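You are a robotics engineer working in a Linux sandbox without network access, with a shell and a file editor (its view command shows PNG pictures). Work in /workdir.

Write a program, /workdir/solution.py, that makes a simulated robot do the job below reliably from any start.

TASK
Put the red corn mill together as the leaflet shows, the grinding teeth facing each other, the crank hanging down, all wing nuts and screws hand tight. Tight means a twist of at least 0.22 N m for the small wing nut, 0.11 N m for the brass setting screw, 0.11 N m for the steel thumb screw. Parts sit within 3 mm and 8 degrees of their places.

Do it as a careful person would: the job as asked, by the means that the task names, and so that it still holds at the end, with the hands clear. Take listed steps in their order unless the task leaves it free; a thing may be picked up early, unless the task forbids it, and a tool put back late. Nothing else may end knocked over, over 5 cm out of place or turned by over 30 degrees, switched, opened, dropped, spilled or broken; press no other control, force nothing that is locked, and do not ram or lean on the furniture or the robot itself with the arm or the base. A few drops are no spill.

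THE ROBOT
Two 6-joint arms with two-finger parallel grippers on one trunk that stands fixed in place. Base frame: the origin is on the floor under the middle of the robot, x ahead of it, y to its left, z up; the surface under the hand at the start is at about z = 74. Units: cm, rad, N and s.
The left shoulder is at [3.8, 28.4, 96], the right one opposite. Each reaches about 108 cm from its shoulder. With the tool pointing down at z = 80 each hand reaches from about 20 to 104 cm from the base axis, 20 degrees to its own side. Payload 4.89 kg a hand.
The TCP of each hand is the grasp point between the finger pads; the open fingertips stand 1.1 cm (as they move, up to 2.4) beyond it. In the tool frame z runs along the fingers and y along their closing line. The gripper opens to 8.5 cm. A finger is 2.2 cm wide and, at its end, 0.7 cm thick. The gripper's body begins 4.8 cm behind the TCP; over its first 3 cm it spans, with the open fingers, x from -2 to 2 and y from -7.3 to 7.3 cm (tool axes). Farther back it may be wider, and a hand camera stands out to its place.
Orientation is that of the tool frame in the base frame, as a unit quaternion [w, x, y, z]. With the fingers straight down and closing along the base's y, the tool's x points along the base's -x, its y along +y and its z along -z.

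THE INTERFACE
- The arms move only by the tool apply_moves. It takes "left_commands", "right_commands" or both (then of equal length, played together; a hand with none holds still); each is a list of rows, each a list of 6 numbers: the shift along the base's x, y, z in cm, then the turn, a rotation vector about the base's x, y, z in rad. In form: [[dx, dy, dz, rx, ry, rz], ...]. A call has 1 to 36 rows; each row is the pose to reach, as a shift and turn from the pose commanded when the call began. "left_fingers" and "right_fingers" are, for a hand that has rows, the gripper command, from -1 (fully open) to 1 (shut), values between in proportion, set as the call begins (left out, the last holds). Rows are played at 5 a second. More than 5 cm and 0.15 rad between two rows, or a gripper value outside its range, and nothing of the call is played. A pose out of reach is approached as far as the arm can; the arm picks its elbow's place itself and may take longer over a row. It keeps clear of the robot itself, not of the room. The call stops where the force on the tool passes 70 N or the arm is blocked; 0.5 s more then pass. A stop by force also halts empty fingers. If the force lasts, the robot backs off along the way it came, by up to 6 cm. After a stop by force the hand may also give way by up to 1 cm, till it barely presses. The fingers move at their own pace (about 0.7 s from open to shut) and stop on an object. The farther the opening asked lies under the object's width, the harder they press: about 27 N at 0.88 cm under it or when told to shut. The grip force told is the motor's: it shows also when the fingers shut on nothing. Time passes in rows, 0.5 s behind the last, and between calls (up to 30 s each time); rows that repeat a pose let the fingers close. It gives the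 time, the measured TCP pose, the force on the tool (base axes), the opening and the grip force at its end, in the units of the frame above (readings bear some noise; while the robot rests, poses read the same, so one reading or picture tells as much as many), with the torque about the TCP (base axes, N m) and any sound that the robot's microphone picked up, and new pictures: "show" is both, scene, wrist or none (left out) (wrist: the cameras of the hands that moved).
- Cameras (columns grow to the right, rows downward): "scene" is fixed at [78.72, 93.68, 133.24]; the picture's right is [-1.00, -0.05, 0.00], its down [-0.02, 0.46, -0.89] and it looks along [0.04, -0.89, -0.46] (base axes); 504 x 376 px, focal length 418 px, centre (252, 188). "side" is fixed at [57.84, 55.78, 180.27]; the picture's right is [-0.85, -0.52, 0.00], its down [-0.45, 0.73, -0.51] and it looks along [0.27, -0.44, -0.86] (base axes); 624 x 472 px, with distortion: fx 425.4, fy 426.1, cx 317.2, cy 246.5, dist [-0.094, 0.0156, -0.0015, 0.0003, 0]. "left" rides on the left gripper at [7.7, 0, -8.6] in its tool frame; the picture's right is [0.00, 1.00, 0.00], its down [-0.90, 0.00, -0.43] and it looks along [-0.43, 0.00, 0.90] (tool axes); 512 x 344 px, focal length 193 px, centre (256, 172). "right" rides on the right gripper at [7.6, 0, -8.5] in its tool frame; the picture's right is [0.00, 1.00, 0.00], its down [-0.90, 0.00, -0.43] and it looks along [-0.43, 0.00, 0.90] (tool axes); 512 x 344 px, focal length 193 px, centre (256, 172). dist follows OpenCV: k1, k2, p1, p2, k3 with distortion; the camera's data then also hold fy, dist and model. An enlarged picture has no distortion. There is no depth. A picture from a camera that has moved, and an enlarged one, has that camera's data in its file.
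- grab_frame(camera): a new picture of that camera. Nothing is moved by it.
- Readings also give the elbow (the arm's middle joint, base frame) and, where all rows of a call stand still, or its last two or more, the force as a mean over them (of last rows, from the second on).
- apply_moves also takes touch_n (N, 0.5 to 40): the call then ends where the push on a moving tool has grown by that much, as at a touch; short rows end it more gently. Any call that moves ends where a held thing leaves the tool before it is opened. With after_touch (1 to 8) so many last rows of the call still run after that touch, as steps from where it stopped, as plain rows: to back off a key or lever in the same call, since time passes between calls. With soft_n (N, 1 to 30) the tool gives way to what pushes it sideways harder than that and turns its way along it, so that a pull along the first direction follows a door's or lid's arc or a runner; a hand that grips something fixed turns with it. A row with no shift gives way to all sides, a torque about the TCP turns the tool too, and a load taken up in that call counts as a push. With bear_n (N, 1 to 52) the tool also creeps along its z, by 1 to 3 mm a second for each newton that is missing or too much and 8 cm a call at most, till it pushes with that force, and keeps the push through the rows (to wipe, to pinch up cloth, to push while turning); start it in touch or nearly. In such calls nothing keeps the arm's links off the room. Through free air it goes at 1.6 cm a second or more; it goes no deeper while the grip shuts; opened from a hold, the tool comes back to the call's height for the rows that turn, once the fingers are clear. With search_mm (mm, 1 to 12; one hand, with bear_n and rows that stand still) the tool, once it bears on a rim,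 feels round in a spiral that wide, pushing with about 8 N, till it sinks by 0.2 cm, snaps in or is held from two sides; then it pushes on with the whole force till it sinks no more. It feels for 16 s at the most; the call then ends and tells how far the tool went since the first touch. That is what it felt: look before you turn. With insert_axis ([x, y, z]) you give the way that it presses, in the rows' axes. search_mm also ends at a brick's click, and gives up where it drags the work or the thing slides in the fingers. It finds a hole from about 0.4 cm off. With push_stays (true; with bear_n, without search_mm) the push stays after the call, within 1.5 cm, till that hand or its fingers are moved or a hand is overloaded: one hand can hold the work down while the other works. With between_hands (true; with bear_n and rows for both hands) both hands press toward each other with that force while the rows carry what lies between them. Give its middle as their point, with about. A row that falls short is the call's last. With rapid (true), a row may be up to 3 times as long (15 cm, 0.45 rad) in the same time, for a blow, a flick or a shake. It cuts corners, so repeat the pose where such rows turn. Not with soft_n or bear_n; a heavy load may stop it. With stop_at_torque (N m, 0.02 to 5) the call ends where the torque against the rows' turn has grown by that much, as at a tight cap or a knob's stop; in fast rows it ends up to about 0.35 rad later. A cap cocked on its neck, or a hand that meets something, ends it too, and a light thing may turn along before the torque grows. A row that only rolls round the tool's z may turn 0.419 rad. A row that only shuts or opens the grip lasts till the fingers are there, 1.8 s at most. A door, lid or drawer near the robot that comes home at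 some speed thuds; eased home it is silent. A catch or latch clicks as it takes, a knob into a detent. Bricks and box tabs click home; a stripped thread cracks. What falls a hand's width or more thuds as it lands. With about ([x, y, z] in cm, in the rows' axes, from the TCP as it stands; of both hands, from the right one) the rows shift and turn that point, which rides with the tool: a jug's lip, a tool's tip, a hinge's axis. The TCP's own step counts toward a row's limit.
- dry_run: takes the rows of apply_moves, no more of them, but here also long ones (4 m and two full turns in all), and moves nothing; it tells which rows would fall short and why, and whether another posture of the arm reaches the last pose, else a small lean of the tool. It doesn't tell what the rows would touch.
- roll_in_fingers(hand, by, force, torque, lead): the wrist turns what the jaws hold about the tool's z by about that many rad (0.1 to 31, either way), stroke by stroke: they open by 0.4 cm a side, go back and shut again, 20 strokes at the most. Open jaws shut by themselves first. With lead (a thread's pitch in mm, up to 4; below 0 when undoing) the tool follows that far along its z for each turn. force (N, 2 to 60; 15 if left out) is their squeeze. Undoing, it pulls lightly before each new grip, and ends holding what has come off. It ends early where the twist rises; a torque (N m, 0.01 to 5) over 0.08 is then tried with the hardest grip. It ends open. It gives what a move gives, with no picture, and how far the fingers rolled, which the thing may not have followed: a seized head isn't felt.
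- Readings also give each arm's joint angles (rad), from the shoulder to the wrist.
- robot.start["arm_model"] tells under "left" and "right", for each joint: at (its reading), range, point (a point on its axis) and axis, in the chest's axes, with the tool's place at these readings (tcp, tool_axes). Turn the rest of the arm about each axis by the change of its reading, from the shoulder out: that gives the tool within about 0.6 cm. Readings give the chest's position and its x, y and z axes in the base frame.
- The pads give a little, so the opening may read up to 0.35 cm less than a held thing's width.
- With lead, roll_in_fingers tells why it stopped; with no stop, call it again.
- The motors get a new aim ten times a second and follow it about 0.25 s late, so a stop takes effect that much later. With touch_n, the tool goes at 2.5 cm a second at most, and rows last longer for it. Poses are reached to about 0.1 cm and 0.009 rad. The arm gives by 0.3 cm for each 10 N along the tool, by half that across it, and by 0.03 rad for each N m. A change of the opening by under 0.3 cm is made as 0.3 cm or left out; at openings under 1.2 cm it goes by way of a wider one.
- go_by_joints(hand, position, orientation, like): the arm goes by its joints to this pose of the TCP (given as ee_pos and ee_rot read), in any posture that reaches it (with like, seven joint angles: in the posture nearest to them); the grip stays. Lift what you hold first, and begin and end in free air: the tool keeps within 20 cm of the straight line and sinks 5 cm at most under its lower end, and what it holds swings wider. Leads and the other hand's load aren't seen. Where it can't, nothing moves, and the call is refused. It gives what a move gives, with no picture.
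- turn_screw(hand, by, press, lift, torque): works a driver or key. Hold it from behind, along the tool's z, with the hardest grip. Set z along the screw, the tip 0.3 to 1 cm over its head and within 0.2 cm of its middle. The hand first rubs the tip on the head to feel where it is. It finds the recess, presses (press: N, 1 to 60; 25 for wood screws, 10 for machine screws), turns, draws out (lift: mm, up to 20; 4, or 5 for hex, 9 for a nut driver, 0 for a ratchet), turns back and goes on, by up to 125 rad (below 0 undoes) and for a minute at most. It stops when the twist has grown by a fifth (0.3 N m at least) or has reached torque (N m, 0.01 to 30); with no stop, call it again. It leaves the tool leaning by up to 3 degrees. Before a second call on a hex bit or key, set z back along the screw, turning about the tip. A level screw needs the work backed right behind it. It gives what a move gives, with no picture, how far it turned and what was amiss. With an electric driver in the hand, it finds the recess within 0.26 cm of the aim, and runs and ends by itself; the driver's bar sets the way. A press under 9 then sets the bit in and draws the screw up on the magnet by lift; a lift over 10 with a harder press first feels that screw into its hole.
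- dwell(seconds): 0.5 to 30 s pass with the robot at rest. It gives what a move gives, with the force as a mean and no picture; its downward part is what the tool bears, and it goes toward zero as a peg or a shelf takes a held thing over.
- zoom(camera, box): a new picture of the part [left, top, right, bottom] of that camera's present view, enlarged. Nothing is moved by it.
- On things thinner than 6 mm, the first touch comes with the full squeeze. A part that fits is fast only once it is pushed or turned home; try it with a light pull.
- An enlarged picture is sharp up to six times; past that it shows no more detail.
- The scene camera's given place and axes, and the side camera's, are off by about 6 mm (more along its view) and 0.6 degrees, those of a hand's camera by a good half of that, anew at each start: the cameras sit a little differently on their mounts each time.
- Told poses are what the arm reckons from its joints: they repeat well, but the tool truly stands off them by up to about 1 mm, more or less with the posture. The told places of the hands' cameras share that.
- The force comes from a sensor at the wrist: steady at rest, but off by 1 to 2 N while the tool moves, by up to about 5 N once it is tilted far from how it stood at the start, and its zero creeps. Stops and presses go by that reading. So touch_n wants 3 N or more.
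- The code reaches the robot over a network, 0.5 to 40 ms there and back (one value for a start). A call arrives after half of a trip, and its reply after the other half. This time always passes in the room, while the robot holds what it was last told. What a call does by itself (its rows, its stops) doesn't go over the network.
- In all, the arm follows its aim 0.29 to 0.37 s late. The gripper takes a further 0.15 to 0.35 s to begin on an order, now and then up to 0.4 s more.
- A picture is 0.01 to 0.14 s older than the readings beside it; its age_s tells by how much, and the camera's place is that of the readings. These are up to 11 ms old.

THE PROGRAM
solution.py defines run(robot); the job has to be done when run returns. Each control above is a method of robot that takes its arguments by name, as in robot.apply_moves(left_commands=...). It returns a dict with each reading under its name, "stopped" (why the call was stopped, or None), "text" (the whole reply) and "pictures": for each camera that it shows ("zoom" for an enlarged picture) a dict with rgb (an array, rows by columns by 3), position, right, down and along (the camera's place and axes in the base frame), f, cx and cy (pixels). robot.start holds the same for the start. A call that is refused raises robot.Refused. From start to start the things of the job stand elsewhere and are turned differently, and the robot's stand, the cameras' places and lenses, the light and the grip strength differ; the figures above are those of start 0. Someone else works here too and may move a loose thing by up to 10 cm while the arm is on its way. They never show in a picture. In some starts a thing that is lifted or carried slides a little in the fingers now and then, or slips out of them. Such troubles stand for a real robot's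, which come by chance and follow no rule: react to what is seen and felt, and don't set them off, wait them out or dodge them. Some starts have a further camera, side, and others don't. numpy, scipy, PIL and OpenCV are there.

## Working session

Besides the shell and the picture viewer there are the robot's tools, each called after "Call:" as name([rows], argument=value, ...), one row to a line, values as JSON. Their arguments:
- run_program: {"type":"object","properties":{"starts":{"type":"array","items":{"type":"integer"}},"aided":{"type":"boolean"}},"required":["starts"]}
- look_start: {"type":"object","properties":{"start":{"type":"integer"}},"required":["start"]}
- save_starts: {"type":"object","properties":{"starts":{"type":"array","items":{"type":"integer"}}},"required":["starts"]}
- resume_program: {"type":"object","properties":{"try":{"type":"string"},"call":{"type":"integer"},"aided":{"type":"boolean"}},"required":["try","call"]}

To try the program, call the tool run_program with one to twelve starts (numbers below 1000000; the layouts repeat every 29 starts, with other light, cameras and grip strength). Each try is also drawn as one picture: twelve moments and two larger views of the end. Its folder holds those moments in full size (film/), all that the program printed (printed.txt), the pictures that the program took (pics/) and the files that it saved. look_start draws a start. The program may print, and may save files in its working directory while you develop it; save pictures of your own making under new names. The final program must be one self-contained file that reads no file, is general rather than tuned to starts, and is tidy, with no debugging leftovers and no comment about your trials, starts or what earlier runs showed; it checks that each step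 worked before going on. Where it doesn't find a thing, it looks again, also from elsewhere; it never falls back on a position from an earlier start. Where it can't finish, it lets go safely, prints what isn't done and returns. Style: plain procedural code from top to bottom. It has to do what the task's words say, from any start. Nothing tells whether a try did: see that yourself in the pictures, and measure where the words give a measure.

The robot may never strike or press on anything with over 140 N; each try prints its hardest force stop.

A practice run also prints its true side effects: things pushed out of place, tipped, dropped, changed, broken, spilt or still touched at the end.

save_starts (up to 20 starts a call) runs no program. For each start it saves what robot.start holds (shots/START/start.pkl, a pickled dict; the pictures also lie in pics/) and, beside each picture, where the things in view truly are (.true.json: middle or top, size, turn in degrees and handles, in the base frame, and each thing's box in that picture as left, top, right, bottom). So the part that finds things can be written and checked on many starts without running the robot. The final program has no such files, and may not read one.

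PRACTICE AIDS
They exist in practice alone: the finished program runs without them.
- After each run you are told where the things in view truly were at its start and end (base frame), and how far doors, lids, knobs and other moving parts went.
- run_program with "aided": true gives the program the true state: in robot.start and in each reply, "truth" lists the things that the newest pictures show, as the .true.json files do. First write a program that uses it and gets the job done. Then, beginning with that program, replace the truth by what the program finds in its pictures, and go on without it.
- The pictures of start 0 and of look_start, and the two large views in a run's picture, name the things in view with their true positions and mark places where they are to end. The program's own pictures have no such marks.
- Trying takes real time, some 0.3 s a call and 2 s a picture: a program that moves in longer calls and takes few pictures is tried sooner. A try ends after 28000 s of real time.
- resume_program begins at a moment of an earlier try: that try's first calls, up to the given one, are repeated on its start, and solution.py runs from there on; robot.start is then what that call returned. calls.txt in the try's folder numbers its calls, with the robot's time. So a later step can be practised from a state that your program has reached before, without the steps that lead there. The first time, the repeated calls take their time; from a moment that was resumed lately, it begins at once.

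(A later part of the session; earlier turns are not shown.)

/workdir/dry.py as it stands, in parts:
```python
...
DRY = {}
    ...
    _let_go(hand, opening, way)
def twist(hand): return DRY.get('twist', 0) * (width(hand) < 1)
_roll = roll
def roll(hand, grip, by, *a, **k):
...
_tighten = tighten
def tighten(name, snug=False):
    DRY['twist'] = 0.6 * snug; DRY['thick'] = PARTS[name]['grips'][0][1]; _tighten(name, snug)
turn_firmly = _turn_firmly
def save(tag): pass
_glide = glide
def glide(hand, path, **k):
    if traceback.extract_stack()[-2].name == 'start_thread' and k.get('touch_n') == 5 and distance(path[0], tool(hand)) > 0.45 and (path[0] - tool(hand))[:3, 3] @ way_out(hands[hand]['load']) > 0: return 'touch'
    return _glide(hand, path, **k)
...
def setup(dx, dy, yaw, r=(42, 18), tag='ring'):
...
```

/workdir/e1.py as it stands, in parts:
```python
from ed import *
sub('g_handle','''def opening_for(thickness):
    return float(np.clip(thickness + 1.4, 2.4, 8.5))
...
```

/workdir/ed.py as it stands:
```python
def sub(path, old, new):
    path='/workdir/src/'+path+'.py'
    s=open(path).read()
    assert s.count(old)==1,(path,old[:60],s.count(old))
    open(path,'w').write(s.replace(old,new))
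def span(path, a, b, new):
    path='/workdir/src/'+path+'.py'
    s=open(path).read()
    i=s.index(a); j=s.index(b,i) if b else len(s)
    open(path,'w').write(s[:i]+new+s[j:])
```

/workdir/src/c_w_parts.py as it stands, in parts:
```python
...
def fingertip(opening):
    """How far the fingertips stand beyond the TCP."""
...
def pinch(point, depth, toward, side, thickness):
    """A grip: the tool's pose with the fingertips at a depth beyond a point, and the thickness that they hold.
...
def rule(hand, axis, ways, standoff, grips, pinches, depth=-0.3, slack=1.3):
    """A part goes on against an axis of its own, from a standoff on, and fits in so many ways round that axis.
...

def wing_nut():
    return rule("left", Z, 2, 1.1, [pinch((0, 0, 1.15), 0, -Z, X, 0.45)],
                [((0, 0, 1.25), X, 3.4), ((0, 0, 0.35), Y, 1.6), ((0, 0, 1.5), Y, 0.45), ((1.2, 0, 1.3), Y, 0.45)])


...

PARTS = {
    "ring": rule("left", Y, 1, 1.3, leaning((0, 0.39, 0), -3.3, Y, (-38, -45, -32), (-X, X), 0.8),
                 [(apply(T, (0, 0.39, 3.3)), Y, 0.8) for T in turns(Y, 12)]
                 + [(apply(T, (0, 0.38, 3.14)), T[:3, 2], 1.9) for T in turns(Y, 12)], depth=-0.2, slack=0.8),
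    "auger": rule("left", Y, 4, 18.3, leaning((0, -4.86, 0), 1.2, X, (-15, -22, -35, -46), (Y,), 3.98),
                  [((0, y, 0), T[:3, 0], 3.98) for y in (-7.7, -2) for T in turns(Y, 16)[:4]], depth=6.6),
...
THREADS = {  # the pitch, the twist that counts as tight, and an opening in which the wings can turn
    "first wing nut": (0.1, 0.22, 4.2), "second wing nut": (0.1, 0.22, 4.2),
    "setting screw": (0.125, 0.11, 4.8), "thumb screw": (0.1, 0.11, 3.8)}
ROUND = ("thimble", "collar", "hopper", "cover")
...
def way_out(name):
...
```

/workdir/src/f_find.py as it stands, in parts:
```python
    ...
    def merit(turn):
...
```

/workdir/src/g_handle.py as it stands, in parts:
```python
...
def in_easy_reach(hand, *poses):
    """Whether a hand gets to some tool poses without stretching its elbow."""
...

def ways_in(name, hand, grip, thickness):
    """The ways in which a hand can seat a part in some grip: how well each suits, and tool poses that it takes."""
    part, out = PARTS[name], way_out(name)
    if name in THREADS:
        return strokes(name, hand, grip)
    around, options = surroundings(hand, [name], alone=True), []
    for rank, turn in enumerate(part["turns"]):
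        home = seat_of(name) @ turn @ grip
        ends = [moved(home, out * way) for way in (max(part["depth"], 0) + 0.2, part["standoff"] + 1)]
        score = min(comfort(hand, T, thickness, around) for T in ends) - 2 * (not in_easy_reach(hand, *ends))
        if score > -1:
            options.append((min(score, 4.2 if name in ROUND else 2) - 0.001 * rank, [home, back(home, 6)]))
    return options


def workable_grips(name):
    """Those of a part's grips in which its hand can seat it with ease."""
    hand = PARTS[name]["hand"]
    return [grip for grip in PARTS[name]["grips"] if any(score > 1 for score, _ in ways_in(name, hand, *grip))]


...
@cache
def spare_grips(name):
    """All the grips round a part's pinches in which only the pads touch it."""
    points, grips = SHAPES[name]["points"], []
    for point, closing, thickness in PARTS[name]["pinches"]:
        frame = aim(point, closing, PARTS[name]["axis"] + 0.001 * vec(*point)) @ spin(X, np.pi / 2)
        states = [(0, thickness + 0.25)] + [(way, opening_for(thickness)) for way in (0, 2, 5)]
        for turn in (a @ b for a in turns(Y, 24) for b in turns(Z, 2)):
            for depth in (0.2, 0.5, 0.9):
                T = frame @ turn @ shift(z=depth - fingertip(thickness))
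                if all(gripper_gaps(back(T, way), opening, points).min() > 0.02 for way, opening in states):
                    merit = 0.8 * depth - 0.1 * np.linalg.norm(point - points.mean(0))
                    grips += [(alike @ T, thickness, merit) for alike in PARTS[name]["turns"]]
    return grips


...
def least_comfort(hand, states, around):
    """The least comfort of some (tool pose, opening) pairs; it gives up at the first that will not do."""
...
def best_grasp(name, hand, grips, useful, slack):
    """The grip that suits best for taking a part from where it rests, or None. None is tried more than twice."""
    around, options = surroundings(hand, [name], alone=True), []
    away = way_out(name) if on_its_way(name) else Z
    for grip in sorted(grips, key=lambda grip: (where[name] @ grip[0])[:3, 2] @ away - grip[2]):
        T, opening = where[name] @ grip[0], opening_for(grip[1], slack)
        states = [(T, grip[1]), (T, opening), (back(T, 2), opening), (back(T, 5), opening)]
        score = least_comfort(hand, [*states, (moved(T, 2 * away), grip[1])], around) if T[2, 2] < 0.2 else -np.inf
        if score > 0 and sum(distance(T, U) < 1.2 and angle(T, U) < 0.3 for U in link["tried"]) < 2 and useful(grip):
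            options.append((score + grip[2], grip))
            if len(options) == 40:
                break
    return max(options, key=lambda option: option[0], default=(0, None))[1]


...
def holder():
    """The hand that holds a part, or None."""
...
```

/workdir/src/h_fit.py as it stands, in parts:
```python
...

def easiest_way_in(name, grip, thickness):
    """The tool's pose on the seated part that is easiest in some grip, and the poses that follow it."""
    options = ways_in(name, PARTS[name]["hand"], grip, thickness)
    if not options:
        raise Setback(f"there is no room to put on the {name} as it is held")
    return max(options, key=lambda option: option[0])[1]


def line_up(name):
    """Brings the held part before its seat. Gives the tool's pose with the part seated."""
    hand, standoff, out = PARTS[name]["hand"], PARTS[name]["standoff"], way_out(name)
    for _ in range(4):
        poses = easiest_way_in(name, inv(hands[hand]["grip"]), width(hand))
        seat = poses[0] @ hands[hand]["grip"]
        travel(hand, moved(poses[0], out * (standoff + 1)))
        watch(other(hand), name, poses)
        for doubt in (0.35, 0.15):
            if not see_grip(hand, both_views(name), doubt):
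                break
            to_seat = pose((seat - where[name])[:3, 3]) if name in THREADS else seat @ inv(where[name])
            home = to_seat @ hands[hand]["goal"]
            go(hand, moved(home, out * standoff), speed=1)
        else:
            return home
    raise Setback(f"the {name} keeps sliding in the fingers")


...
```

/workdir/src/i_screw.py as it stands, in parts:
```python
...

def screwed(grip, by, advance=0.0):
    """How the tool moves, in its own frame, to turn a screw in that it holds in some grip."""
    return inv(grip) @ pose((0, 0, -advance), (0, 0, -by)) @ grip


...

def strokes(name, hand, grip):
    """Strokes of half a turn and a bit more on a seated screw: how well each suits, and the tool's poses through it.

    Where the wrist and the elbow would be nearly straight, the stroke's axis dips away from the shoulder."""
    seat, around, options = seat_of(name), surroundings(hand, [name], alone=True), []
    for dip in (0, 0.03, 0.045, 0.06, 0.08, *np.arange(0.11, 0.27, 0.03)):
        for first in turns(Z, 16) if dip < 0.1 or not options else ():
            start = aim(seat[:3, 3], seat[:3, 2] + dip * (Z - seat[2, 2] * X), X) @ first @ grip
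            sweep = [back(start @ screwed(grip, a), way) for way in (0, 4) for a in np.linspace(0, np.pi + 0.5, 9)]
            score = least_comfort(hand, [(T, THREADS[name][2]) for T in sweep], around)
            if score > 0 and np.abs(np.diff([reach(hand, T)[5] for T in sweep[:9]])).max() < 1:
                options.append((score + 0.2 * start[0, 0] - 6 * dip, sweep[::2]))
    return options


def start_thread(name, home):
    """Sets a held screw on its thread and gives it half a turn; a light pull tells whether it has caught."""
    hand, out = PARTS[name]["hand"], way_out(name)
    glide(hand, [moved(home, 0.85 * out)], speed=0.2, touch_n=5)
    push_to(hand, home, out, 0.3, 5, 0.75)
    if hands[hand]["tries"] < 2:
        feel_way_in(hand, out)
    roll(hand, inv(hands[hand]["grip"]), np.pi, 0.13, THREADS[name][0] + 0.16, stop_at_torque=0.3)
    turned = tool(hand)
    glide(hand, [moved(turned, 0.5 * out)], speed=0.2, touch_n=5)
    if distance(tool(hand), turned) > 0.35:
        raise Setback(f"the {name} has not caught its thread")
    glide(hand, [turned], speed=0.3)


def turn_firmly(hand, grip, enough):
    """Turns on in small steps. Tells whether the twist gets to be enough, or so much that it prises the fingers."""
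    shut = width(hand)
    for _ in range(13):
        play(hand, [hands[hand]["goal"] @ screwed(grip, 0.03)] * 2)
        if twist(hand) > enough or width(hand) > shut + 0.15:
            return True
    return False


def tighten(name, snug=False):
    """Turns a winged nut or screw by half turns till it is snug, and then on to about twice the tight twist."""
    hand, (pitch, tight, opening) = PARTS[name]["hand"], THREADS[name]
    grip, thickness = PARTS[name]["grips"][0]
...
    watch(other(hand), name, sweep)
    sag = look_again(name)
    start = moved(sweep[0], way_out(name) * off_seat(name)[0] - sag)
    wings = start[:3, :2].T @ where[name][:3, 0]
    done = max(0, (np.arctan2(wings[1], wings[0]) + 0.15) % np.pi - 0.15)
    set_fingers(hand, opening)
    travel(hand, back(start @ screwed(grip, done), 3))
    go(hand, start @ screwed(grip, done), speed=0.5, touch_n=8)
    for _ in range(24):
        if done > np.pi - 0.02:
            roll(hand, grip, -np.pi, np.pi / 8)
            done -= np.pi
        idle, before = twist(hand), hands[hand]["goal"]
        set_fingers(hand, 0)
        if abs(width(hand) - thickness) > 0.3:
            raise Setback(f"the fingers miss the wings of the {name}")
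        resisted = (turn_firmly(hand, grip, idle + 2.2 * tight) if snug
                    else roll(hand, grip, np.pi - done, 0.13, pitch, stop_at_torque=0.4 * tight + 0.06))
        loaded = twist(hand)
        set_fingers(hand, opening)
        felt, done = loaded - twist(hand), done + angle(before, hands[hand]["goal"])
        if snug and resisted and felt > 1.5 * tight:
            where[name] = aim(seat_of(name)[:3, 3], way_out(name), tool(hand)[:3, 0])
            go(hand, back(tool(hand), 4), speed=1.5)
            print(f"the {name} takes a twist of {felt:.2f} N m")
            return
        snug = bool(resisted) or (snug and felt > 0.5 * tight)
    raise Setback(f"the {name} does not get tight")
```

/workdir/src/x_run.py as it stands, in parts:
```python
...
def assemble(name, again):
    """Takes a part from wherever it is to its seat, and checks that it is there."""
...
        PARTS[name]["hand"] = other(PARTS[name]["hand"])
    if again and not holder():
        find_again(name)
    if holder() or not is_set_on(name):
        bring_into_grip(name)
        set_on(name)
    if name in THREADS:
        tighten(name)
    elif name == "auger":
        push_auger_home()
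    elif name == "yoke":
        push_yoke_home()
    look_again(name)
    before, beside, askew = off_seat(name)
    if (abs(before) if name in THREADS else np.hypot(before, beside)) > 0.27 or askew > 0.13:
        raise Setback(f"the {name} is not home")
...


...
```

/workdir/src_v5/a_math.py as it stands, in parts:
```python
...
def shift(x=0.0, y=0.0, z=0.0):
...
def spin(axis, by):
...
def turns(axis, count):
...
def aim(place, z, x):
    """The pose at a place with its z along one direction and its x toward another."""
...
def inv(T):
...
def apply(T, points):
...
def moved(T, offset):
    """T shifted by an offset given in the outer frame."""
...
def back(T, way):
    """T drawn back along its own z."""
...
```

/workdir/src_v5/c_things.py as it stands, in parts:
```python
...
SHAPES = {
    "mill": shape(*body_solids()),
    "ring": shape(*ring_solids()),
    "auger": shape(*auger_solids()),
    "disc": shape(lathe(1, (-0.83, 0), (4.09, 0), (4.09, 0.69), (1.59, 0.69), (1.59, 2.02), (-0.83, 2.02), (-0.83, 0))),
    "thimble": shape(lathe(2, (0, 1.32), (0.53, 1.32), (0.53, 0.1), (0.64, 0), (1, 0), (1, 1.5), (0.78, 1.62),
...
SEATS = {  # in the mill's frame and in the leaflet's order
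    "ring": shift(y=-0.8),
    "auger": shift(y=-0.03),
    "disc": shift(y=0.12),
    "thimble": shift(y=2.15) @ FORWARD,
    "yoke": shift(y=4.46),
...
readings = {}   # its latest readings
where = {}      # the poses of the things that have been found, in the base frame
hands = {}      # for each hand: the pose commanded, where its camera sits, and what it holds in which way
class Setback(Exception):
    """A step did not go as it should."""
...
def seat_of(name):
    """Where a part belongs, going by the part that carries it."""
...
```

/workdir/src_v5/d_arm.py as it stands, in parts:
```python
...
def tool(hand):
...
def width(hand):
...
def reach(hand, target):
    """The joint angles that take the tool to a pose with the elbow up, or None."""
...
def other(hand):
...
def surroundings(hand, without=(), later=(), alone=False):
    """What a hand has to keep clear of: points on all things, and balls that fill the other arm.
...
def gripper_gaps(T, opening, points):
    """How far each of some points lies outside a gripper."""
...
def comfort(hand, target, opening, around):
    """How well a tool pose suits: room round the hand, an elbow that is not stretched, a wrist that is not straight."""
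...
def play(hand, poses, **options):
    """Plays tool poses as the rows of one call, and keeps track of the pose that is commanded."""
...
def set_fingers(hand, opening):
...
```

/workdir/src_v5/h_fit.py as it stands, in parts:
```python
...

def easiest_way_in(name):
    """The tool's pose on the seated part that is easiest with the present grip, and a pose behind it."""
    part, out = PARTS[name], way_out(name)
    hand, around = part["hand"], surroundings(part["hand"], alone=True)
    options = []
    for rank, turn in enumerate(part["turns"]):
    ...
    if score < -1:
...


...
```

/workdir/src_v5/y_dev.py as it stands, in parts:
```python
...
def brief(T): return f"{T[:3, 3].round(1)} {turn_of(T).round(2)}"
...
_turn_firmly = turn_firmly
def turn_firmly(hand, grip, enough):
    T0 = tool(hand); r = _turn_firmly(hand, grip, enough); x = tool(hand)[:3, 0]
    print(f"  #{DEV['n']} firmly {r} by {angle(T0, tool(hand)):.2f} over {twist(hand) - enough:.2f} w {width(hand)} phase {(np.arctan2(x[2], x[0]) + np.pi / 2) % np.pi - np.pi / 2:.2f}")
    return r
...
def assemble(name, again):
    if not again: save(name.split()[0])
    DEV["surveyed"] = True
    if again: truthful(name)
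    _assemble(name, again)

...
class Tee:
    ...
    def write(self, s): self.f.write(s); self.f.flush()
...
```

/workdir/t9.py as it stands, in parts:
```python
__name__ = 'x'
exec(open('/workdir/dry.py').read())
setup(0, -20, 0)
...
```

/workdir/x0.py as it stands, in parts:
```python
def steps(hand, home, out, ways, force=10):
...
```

```bash
cd /workdir; python3 - <<'EOF'
from ed import *
span('c_w_parts', 'def wing_nut(', 'PARTS = {', '''def on_wings(low, hub, thickness):
    """Grips on a nut's or screw's wings that stay above the rim of its hub: a straight one, then leaning ones."""
    return [pinch((1.5 * a, 0, low + (hub - 1.5 * a) * np.tan(a)), 0, apply(spin(Y, a), -Z), side, thickness)
            for a, side in [(0, X), *product((0.14, 0.3), (X, -X))]]


def wing_nut():
    return rule("left", Z, 2, 1.1, on_wings(1.15, 0.7, 0.45),
                [((0, 0, 1.25), X, 3.4), ((0, 0, 0.35), Y, 1.6), ((0, 0, 1.5), Y, 0.45), ((1.2, 0, 1.3), Y, 0.45)])


def screw(hand, shank, head):
    return rule(hand, Z, 2, 2.1, on_wings(2.6, 0, 0.56),
                [((0, 0, 0.7), X, shank), ((0, 0, 0.7), Y, shank), ((0, 0, 3.1), X, head), ((0, 0, 3.2), Y, 0.56)])


''')
span('i_screw', 'def twist(', 'def screwed(', '''FIRST_TURN = 1.2  # rad, before the fingers first let go


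def twist(name):
    """The torque with which a screw's hand turns it in."""
    hand = PARTS[name]["hand"]
    lever = (tool(hand) - where[name])[:3, 3] / 100
    return (readings[hand + "_torque"] + np.cross(lever, readings[hand + "_force"])) @ way_out(name)


''')
span('i_screw', 'def strokes(', 'def start_thread(', '''def strokes(name, frame, grip, length, opening):
    """Strokes of some length about a frame's z: how well each suits, and the tool's poses through it."""
    hand = PARTS[name]["hand"]
    around, options = surroundings(hand, [name], alone=True), []
    for first in turns(Z, 24):
        start = frame @ first @ grip
        sweep = [moved(start @ screwed(grip, a), way * frame[:3, 2]) for way in (0, 4) for a in np.linspace(0, length, 9)]
        score = least_comfort(hand, [(T, opening) for T in sweep], around)
        if score > 0 and np.abs(np.diff([reach(hand, T)[5] for T in sweep[:9]])).max() < 1:
            options.append((score + 0.2 * start[0, 0], sweep[::2]))
    return options


def best_stroke(name):
    """The tool's poses through the easiest stroke of half a turn and a bit more, on a seated screw.

    Where the wrist and the elbow would be nearly straight, the tool leans a little about the wings."""
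    seat, (grip, thickness), options = seat_of(name), PARTS[name]["grips"][0], []
    wings = shift(z=grip[2, 3] - fingertip(thickness) + 0.3)
    for dip in (0, 0.03, 0.045, 0.06, 0.08, *np.arange(0.11, 0.27, 0.03)):
        frame = aim((seat @ wings)[:3, 3], seat[:3, 2] + (min(0.08 - dip, 0), 0, dip), X) @ inv(wings)
        if dip < 0.1 or not options:
            options += [(score - 6 * dip, sweep)
                        for score, sweep in strokes(name, frame, grip, np.pi + 0.5, THREADS[name][2])]
    if not options:
        raise Setback(f"there is no room to turn the {name}")
    return max(options, key=lambda option: option[0])[1]


''')
sub('i_screw', '"""Sets a held screw on its thread and gives it half a turn; a light pull tells whether it has caught."""', '"""Sets a held screw square on its thread and starts it; a light pull tells whether it has caught."""')
sub('i_screw', 'roll(hand, inv(hands[hand]["grip"]), np.pi, 0.13, THREADS[name][0] + 0.16, stop_at_torque=0.3)', 'roll(hand, inv(hands[hand]["grip"]), FIRST_TURN, 0.08, THREADS[name][0] + 0.5, stop_at_torque=0.3)')
span('i_screw', 'def turn_firmly(', 'def tighten(', '''def turn_firmly(name, grip, enough):
    """Turns on in small steps. Tells whether the twist gets to be enough, or so much that it prises the fingers."""
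    hand = PARTS[name]["hand"]
    shut = width(hand)
    for _ in range(13):
        play(hand, [hands[hand]["goal"] @ screwed(grip, 0.03)] * 2)
        if twist(name) > enough or width(hand) > shut + 0.15:
            return True
    return False


''')
sub('i_screw', 'sweep = easiest_way_in(name, grip, thickness)\n', 'sweep = best_stroke(name)\n    leans = sweep[0][:3, 2] @ way_out(name) > -np.cos(0.1)  # then the wings need play between the fingers\n')
sub('i_screw', '''        idle, before = twist(hand), hands[hand]["goal"]
        set_fingers(hand, 0)
        if abs(width(hand) - thickness) > 0.3:''', '''        idle, before = twist(name), hands[hand]["goal"]
        gap = 0.3 * (leans and not snug)
        set_fingers(hand, gap and thickness + gap)
        if abs(width(hand) - thickness - gap) > 0.3:''')
sub('i_screw', 'turn_firmly(hand, grip, idle', 'turn_firmly(name, grip, idle')
sub('i_screw', 'loaded = twist(hand)', 'loaded = twist(name)')
sub('i_screw', 'loaded - twist(hand)', 'loaded - twist(name)')
sub('g_handle', '''def ways_in(name, hand, grip, thickness):
    """The ways in which a hand can seat a part in some grip: how well each suits, and tool poses that it takes."""
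    part, out = PARTS[name], way_out(name)
    if name in THREADS:
        return strokes(name, hand, grip)
''', '''def ways_in(name, grip, thickness):
    """The ways in which its hand can seat a part in some grip: how well each suits, and tool poses that it takes."""
    part, hand, out = PARTS[name], PARTS[name]["hand"], way_out(name)
    if name in THREADS:
        return [(score - 3 * (not in_easy_reach(hand, *sweep)), sweep)
                for score, sweep in strokes(name, seat_of(name), grip, FIRST_TURN, thickness + part["slack"])]
''')
sub('g_handle', '''    hand = PARTS[name]["hand"]
    return [grip for grip in PARTS[name]["grips"] if any(score > 1 for score, _ in ways_in(name, hand, *grip))]''',
 '''    return [grip for grip in PARTS[name]["grips"] if any(score > 0.6 for score, _ in ways_in(name, *grip))]''')
sub('h_fit', '''def easiest_way_in(name, grip, thickness):
    """The tool's pose on the seated part that is easiest in some grip, and the poses that follow it."""
    options = ways_in(name, PARTS[name]["hand"], grip, thickness)
''', '''def easiest_way_in(name):
    """The tool's pose on the seated part that is easiest with the present grip, and the poses that follow it."""
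    hand = PARTS[name]["hand"]
    options = ways_in(name, inv(hands[hand]["grip"]), width(hand))
''')
sub('h_fit', 'easiest_way_in(name, inv(hands[hand]["grip"]), width(hand))', 'easiest_way_in(name)')
sub('y_dev', '''def turn_firmly(hand, grip, enough):
    T0 = tool(hand); r = _turn_firmly(hand, grip, enough)''', '''def turn_firmly(name, grip, enough):
    hand = PARTS[name]["hand"]; T0 = tool(hand); r = _turn_firmly(name, grip, enough)''')
sub('y_dev', 'twist(hand) - enough', 'twist(name) - enough')
s = open('/workdir/dry.py').read()
s = s.replace("def twist(hand): return DRY.get('twist', 0) * (width(hand) < 1)", "def twist(name): return DRY.get('twist', 0) * (width(PARTS[name]['hand']) < 1)")
s = s.replace("def save(tag): pass", '''def save(tag): pass
_best_stroke = best_stroke
def best_stroke(name):
    s = _best_stroke(name); h = PARTS[name]['hand']; print('   stroke z', s[0][:3, 2].round(2), 'q', reach(h, s[0]).round(2)); return s''')
open('/workdir/dry.py', 'w').write(s)
EOF
cat > t10.py <<'EOF'
__name__ = 'x'
exec(open('/workdir/dry.py').read())
for dy in (0, -20, 20):
    setup(0, dy, 0); print('dy', dy)
    for name in SEATS:
        if name in THREADS:
            t0 = time.process_time(); print(f'  {name:16}', [round(float(max([s for s, _ in ways_in(name, *g)], default=-9)), 1) for g in PARTS[name]['grips']], round(time.process_time() - t0, 1))
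            try: best_stroke(name)
            except Setback as e: print(e)
        where[name] = seat_of(name)
for g, t in PARTS['first wing nut']['grips']: print(brief(g), g[:3, 2].round(2), gripper_gaps(g, t + 0.05, SHAPES['first wing nut']['points']).min())
EOF
python3 t10.py
```

```text
dy 0
  first wing nut   [3.9, 4.1, 3.8, 4.2, 4.1] 2.4
   stroke z [-0. -1.  0.] q [-0.06  1.09  0.89  0.36  0.06  1.52]
  second wing nut  [-9.0, 3.9, 3.8, 4.1, 4.1] 1.0
   stroke z [-0.   -1.   -0.08] q [-0.05  1.19  0.74  1.35  0.09  2.56]
  setting screw    [3.8, 4.1, 3.9, 4.0, 4.0] 2.4
   stroke z [-0.   -1.   -0.03] q [-0.06  1.12  0.83  0.81  0.06  2.27]
  thumb screw      [4.2, 4.1, 4.1, 4.0, 4.0] 2.9
   stroke z [-0. -0. -1.] q [ 0.16  0.91  0.7   1.61  1.57 -2.46]
dy -20
  first wing nut   [-9.0, 3.9, 3.9, 4.2, 4.1] 1.0
   stroke z [-0.   -1.   -0.08] q [0.21 1.38 0.77 3.35 0.22 2.53]
  second wing nut  [-9.0, -9.0, -9.0, 0.6, 0.6] 0.3
   stroke z [ 0.12 -0.97 -0.19] q [0.19 1.58 0.2  2.79 0.37 2.58]
  setting screw    [-9.0, 3.5, 3.7, 3.9, 3.9] 1.0
   stroke z [-0.   -1.   -0.08] q [0.19 1.58 0.32 3.08 0.2  2.5 ]
  thumb screw      [4.3, 4.2, 4.3, 4.1, 4.1] 3.6
   stroke z [-0. -0. -1.] q [-0.09  0.78  0.94  1.72  1.57 -2.44]
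dy 20
  first wing nut   [4.2, 4.2, 4.2, 4.2, 3.9] 3.4
   stroke z [-0. -1.  0.] q [-0.33  1.08  0.9   0.4   0.33  1.56]
  second wing nut  [-9.0, 3.5, -9.0, 3.9, -9.0] 0.7
   stroke z [ 0.03 -0.99 -0.11] q [-0.29  1.31  0.38  0.52  0.28  1.95]
  setting screw    [4.0, 4.1, 4.0, 4.0, 3.6] 2.6
   stroke z [-0. -1.  0.] q [-0.31  1.28  0.49  0.19  0.31  1.82]
  thumb screw      [-9.0, -9.0, -9.0, 3.8, -9.0] 0.5
there is no room to turn the thumb screw
[0.  0.  3.6] [3.14 0.   0.  ] [ 0.  0. -1.] 0.022999999999999965
[0.6 0.  3.6] [ 3.13  0.   -0.22] [-0.14  0.   -0.99] 0.022999999999999965
[0.6 0.  3.6] [-0. -3. -0.] [-0.14  0.   -0.99] 0.022999999999999965
[1.2 0.  3.6] [ 3.11  0.   -0.47] [-0.3   0.   -0.96] 0.022999999999999965
[1.2 0.  3.6] [-0.   -2.84 -0.  ] [-0.3   0.   -0.96] 0.022999999999999965
```

```bash
cd /workdir; python3 - <<'EOF'
from ed import *
sub('c_w_parts', '(0.14, 0.3), (X, -X)', '(0.14, 0.28, 0.4), (X, -X)')
span('g_handle', 'def ways_in(', '@cache\ndef spare_grips(', '''def ways_in(name, grip, thickness):
    """How its hand can seat a part in some grip, best first: whether with ease, how well, and the tool's poses."""
    part, hand, out = PARTS[name], PARTS[name]["hand"], way_out(name)
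    around, options = surroundings(hand, [name], alone=True), []
    if name in THREADS:
        options = [(in_easy_reach(hand, *sweep), score, sweep)
                   for score, sweep in strokes(name, seat_of(name), grip, FIRST_TURN, thickness + part["slack"])]
    for rank, turn in enumerate(part["turns"] if name not in THREADS else ()):
        home = seat_of(name) @ turn @ grip
        ends = [moved(home, out * way) for way in (max(part["depth"], 0) + 0.2, part["standoff"] + 1)]
        score = min(4.2 if name in ROUND else 2, *(comfort(hand, T, thickness, around) for T in ends))
        if score > -1:
            options.append((score > 0 and in_easy_reach(hand, *ends), score - 0.001 * rank, [home, back(home, 6)]))
    return sorted(options, key=lambda option: option[:2], reverse=True)


def choose_hand(name):
    """Leaves a part to its usual hand, unless only the other one can seat it with ease."""
    for _ in hands:
        easy = any(way[0] for grip in PARTS[name]["grips"] for way in ways_in(name, *grip))
        if easy and (name not in THREADS or best_stroke(name)):
            return
        PARTS[name]["hand"] = other(PARTS[name]["hand"])


@cache
def final_grips(name):
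    """The grips in which a part can be put on: the tool's pose in the part's frame, the thickness, and a merit."""
    return [(turn @ T, thickness, -0.1 * rank - 1.5 * (not way[0]))
            for rank, (T, thickness) in enumerate(PARTS[name]["grips"])
            for way in ways_in(name, T, thickness)[:1] for turn in PARTS[name]["turns"]]


''')
sub('x_run', '''    if not again and not workable_grips(name):
        PARTS[name]["hand"] = other(PARTS[name]["hand"])
    if again and not holder():
''', '''    if not again:
        choose_hand(name)
    elif not holder():
''')
span('h_fit', 'def easiest_way_in(', 'def line_up(', '')
sub('h_fit', '''        poses = easiest_way_in(name)
''', '''        ways = ways_in(name, inv(hands[hand]["grip"]), width(hand))
        if not ways:
            raise Setback(f"there is no room to put on the {name} as it is held")
        poses = ways[0][2]
''')
sub('i_screw', '''    if not options:
        raise Setback(f"there is no room to turn the {name}")
    return max(options, key=lambda option: option[0])[1]
''', '''    return max(options, key=lambda option: option[0], default=(0, None))[1]
''')
sub('i_screw', 'a bit more, on a seated screw.', 'a bit more on a seated screw, or None.')
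sub('i_screw', '''    sweep = best_stroke(name)
''', '''    sweep = best_stroke(name)
    if not sweep:
        raise Setback(f"there is no room to turn the {name}")
''')
s = open('/workdir/dry.py').read()
s = s.replace("h = PARTS[name]['hand']; print('   stroke z'", "h = PARTS[name]['hand']; s and traceback.extract_stack()[-2].name != 'choose_hand' and print('   stroke z'")
open('/workdir/dry.py', 'w').write(s)
EOF
(time python3 dry.py 0 0 0) > v/d3.txt 2>&1 & (time python3 dry.py 0 -20 0) > v/d1.txt 2>&1; wait; diff <(grep -v cpu v/d2.txt) <(grep -v cpu v/d3.txt) | cut -c1-250; echo; cat v/d1.txt | cut -c1-250 | sed -n '1,75p'
```

```text
28,29c28,30
<    views [('r', '98/108', [0.1, 0.1, -1.0]), ('l', '145/204', [-0.4, -0.9, 0.0])] q [-0.07  1.08  0.9   0.37  0.07  1.53]
<    let go left z [-0. -1.  0.] q [-0.06  1.09  0.89  0.36  0.06 -1.62] gap 0.90 off [0.17 0.   0.  ]
---
>    views [('r', '98/108', [0.1, 0.1, -1.0]), ('l', '145/204', [-0.4, -0.9, 0.0])] q [-0.07  1.08  0.9   0.37  0.07  1.54]
>    let go left z [-0. -1.  0.] q [-0.06  1.09  0.89  0.36  0.06  0.33] gap 0.91 off [0.19 0.   0.01]
>    stroke z [-0. -1.  0.] q [-0.06  1.09  0.89  0.36  0.06  1.52]
32,34c33,38
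<    close left tries 2 z [-0. -0. -1.] x [ 0.03 -1.    0.  ]
<    views [('r', '99/108', [0.1, 0.1, -1.0]), ('l', '145/204', [-0.4, -0.9, -0.1])] q [-0.06  1.2   0.7   1.21  0.1   2.45]
<    let go left z [-0.   -1.   -0.08] q [-0.05  1.19  0.74  1.33  0.09 -0.6 ] gap 0.91 off [0.17 0.01 0.08]
---
>    close left tries 2 z [-0.01  0.14 -0.99] x [ 0.03 -0.99 -0.14]
>    views [('r', '82/94', [0.1, 0.1, -1.0]), ('l', '140/193', [-0.1, -0.8, -0.5])] q [-0.06  1.21  0.65  1.22  0.16  1.19]
>    let go left z [ 0.11 -0.99 -0.08] q [-0.05  1.27  0.89  2.79  0.1   1.27] gap 0.99 off [0.19 0.   0.  ]
>    stroke z [-0.   -1.   -0.08] q [-0.05  1.19  0.74  1.35  0.09  2.56]
>    !! joint jump 0.50 left glide go
>    !! joint jump 0.65 left glide go
35a40
>    stroke z [-0. -1.  0.] q [-0.06  1.09  0.89  0.36  0.06  1.52]
39,40c44,46
<    views [('r', '126/140', [0.1, 0.1, -1.0]), ('l', '171/216', [-0.4, -0.9, -0.0])] q [-0.08  1.14  0.77  0.65  0.09  1.88]
<    let go left z [-0.   -1.   -0.03] q [-0.06  1.12  0.83  0.8   0.07 -1.15] gap 1.14 off [0.16 0.   0.03]
---
>    views [('r', '124/138', [0.1, 0.1, -1.0]), ('l', '171/216', [-0.4, -0.9, 0.0])] q [-0.09  1.27  0.51  0.18  0.09  1.54]
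>    let go left z [-0. -1.  0.] q [-0.06  1.29  0.48  0.15  0.06  0.33] gap 1.20 off [0.18 0.   0.01]
>    stroke z [-0.   -1.   -0.03] q [-0.06  1.12  0.83  0.81  0.06  2.27]
52,53c58,60
<    views [('l', '55/99', [0.2, -0.5, -0.8]), ('r', '112/156', [-0.3, 0.3, -0.9])] q [ 0.16  0.91  0.65  1.56  1.57 -2.19]
<    let go right z [-0. -0. -1.] q [0.16 0.91 0.7  1.61 1.57 0.95] gap -0.38 off [0.17 0.   0.02]
---
>    views [('l', '46/97', [0.2, -0.3, -0.9]), ('r', '112/156', [-0.4, 0.2, -0.9])] q [ 0.16  0.91  0.65  1.56  1.57 -2.45]
>    let go right z [-0. -0. -1.] q [ 0.16  0.91  0.7   1.61  1.57 -1.25] gap -0.19 off [0.19 0.   0.01]
>    stroke z [-0. -0. -1.] q [ 0.16  0.91  0.7   1.61  1.57 -2.46]
68,70c75,77
< real	1m43.986s
< user	1m42.882s
< sys	0m0.726s
---
> real	1m51.027s
> user	1m49.899s
> sys	0m0.802s

   eyes []
   eyes [('l', [0.8, -0.3, -0.6]), ('l', [0.4, -0.4, -0.8]), ('l', [0.2, -0.7, -0.6]), ('l', [0.4, -0.6, -0.7]), ('r', [0.7, 0.2, -0.7]), ('r', [0.0, 0.1, -1.0]), ('r', [0.1, 0.9, -0.3]), ('r', [0.4, 0.6, -0.7])]
== ring
   close left tries 2 z [ 0.62  0.   -0.79] x [-0.79 -0.01 -0.62]
   views [('r', '131/313', [0.3, 0.3, -0.9]), ('l', '275/340', [0.9, 0.0, -0.4])] q [0.63 1.11 0.63 2.29 1.94 0.52]
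   let go left z [ 0.61 -0.   -0.79] q [0.64 1.15 0.54 2.24 1.94 0.53] gap -0.40 off [-0.2  0.   0. ]
   cpu 6
== auger
   close left tries 2 z [-0.01 -0.72 -0.69] x [-0.02  0.69 -0.72]
   views [('r', '625/687', [0.1, 0.1, -1.0]), ('l', '721/721', [0.0, -0.9, -0.3])] q [ 0.2   1.04  0.83  2.07  0.79 -1.28]
   views [('r', '461/688', [0.1, 0.1, -1.0]), ('l', '721/721', [0.0, -0.9, -0.3])] q [ 0.28  1.14  0.66  2.07  0.8  -1.18]
   let go left z [-0.   -0.72 -0.69] q [ 0.33  1.26  0.43  2.01  0.82 -1.11] gap 0.35 off [6.6 0.  0. ]
   close left tries 0 z [-0.   -0.71 -0.71] x [-0.    0.71 -0.71]
   let go left z [-0.   -0.71 -0.71] q [ 0.34  1.26  0.4   1.98  0.84 -1.11] gap 0.14 off [-0.5  0.   0. ]
   cpu 7
== disc
   close left tries 2 z [ 0.   -0.67 -0.74] x [-0.    0.74 -0.67]
   views [('r', '202/208', [0.1, 0.1, -1.0]), ('l', '469/573', [0.0, -0.9, -0.4])] q [ 0.3   1.16  0.57  1.99  0.87 -1.18]
   let go left z [-0.   -0.67 -0.74] q [ 0.35  1.27  0.35  1.92  0.89 -1.12] gap 0.44 off [-0.5  0.   0. ]
   cpu 4
== thimble
   close left tries 2 z [ 0.   -0.71 -0.71] x [ 0.    0.71 -0.71]
   views [('r', '79/91', [0.1, 0.1, -1.0]), ('l', '109/109', [0.5, -0.3, -0.8])] q [0.33 1.04 1.01 2.79 0.98 1.92]
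   let go left z [ 0.35 -0.71 -0.61] q [0.35 1.07 0.95 2.77 0.99 1.94] gap -0.29 off [-0.3  0.   0. ]
   cpu 13
== yoke
   close left tries 2 z [ 0.46 -0.01 -0.89] x [-0.89 -0.01 -0.46]
   views [('r', '188/307', [0.3, 0.5, -0.8]), ('l', '433/433', [0.8, 0.0, -0.6])] q [0.53 1.09 0.63 2.14 1.81 0.48]
   let go left z [ 0.47 -0.   -0.88] q [0.54 1.12 0.56 2.11 1.81 0.49] gap 0.03 off [0.85 0.   0.  ]
   cpu 3
== first wing nut
   close left tries 2 z [-0.    0.14 -0.99] x [ 0.02 -0.99 -0.14]
   views [('r', '82/94', [0.1, 0.1, -1.0]), ('l', '140/193', [-0.1, -0.8, -0.5])] q [0.19 1.25 0.94 3.05 0.2  2.7 ]
   let go left z [ 0.11 -0.99 -0.08] q [0.21 1.33 0.88 3.53 0.34 1.97] gap 0.61 off [0.19 0.   0.  ]
   stroke z [-0.   -1.   -0.08] q [0.21 1.38 0.77 3.35 0.22 2.53]
the first wing nut takes a twist of 0.60 N m
   cpu 6
== second wing nut
   close left tries 2 z [ 0.01 -0.39 -0.92] x [-0.03  0.92 -0.39]
   views [('r', '78/87', [0.1, 0.1, -1.0]), ('l', '121/173', [-0.0, -0.7, -0.7])] q [0.19 1.36 0.4  2.18 0.44 2.03]
   let go left z [ 0.36 -0.92 -0.14] q [0.23 1.44 0.58 3.35 0.61 1.72] gap 0.99 off [0.19 0.   0.01]
   stroke z [ 0.12 -0.97 -0.19] q [0.19 1.58 0.2  2.79 0.37 2.58]
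the second wing nut takes a twist of 0.60 N m
   stroke z [-0.   -1.   -0.08] q [0.21 1.38 0.77 3.35 0.22 2.53]
the first wing nut takes a twist of 0.60 N m
   cpu 7
== setting screw
   close left tries 2 z [-0.   -0.28 -0.96] x [-0.    0.96 -0.28]
   views [('r', '105/122', [0.1, 0.1, -1.0]), ('l', '154/197', [-0.2, -0.7, -0.6])] q [0.17 1.22 0.78 2.34 0.28 2.2 ]
   let go left z [ 0.22 -0.96 -0.16] q [0.22 1.32 0.82 3.34 0.47 1.86] gap 0.97 off [0.18 0.   0.  ]
   stroke z [-0.   -1.   -0.08] q [0.19 1.58 0.32 3.08 0.2  2.5 ]
the setting screw takes a twist of 0.60 N m
   cpu 7
== collar
   close right tries 2 z [ 0.25  0.43 -0.87] x [0.43 0.75 0.5 ]
   views [('l', '79/95', [0.4, -0.2, -0.9]), ('r', '276/276', [0.1, 1.0, -0.0])] q [-0.46  0.84  1.5   2.34  0.26 -2.68]
   let go right z [ 0.43  0.87 -0.25] q [-0.4   0.87  1.53  2.62  0.26 -2.45] gap 0.76 off [-0.3  0.   0. ]
   cpu 6
== crank
   close right tries 2 z [-0.5  -0.03 -0.86] x [-0.86 -0.02  0.5 ]
   views [('l', '160/283', [0.4, -0.2, -0.9]), ('r', '553/711', [1.0, -0.0, -0.1])] q [-0.18  0.84  1.8   3.68  1.42 -0.09]
   let go right z [ 0.86 -0.   -0.5 ] q [-0.12  0.85  1.79  3.68  1.47 -0.06] gap 0.49 off [-0.3  0.   0. ]
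   cpu 4
== thumb screw
   close right tries 2 z [ 0. -0. -1.] x [ 0.  1. -0.]
   views [('l', '64/101', [0.3, -0.5, -0.8]), ('r', '112/156', [-0.3, 0.3, -0.9])] q [-0.09  0.77  0.9   1.67  1.57 -2.44]
   let go right z [-0. -0. -1.] q [-0.09  0.78  0.94  1.71  1.57 -1.24] gap 1.17 off [0.19 0.   0.  ]
   stroke z [-0. -0. -1.] q [-0.09  0.78  0.94  1.72  1.57 -2.44]
the thumb screw takes a twist of 0.60 N m
   cpu 15
== guard
   close right tries 2 z [ 0.   -0.37 -0.93] x [-0.01  0.93 -0.37]
   views [('l', '239/296', [-0.0, -1.0, -0.3]), ('r', '384/460', [-0.0, -0.7, -0.7])] q [0.22 0.99 0.45 1.37 1.91 1.8 ]
   let go right z [-0.   -0.34 -0.94] q [0.22 0.98 0.54 1.44 1.91 1.8 ] gap 0.27 off [-0.3  0.   0. ]
   cpu 3
```

```bash
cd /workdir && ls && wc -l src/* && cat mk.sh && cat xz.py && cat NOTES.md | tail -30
```

```text
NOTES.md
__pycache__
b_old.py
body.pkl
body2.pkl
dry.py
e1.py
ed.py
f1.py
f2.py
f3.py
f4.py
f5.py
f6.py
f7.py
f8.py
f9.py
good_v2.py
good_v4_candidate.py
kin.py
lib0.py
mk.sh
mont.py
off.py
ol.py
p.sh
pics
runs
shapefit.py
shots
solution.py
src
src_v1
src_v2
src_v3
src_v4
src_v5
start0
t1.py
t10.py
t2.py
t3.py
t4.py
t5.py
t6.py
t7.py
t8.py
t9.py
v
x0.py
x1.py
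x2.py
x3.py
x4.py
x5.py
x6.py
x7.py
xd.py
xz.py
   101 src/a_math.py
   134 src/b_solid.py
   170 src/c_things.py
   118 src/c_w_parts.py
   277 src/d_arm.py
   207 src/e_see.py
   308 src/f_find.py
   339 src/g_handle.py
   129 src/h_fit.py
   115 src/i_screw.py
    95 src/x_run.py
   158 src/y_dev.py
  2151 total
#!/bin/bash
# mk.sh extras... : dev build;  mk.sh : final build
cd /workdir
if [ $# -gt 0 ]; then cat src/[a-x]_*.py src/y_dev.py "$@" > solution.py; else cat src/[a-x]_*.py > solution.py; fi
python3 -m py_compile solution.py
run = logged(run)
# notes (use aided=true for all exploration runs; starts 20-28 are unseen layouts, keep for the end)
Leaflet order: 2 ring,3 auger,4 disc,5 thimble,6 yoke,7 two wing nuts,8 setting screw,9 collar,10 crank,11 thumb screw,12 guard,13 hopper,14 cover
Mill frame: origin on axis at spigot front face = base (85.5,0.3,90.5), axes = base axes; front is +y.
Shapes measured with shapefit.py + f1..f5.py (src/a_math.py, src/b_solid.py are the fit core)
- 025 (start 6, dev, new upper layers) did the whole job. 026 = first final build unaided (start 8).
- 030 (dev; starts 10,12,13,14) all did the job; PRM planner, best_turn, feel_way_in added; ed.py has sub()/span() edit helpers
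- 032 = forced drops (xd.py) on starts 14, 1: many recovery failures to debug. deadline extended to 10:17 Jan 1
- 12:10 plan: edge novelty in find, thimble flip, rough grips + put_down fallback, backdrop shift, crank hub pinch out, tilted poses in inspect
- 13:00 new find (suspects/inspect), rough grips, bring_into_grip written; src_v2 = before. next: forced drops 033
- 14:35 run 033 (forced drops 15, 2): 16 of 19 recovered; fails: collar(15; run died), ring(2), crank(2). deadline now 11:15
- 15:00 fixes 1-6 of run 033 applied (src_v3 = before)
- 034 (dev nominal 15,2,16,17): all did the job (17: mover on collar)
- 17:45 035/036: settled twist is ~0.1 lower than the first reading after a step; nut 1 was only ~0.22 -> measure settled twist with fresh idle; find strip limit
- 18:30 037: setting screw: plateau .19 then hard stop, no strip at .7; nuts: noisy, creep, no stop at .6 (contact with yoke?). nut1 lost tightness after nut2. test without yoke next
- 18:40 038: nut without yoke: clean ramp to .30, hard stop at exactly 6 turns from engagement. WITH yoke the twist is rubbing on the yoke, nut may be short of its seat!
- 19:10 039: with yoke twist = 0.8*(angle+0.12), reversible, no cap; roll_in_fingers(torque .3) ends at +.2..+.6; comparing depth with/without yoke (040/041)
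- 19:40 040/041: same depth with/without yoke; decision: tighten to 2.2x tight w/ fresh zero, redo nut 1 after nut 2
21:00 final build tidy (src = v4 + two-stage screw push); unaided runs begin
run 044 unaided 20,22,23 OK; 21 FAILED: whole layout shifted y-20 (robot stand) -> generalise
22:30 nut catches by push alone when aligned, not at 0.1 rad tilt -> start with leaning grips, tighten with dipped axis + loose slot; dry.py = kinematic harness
```

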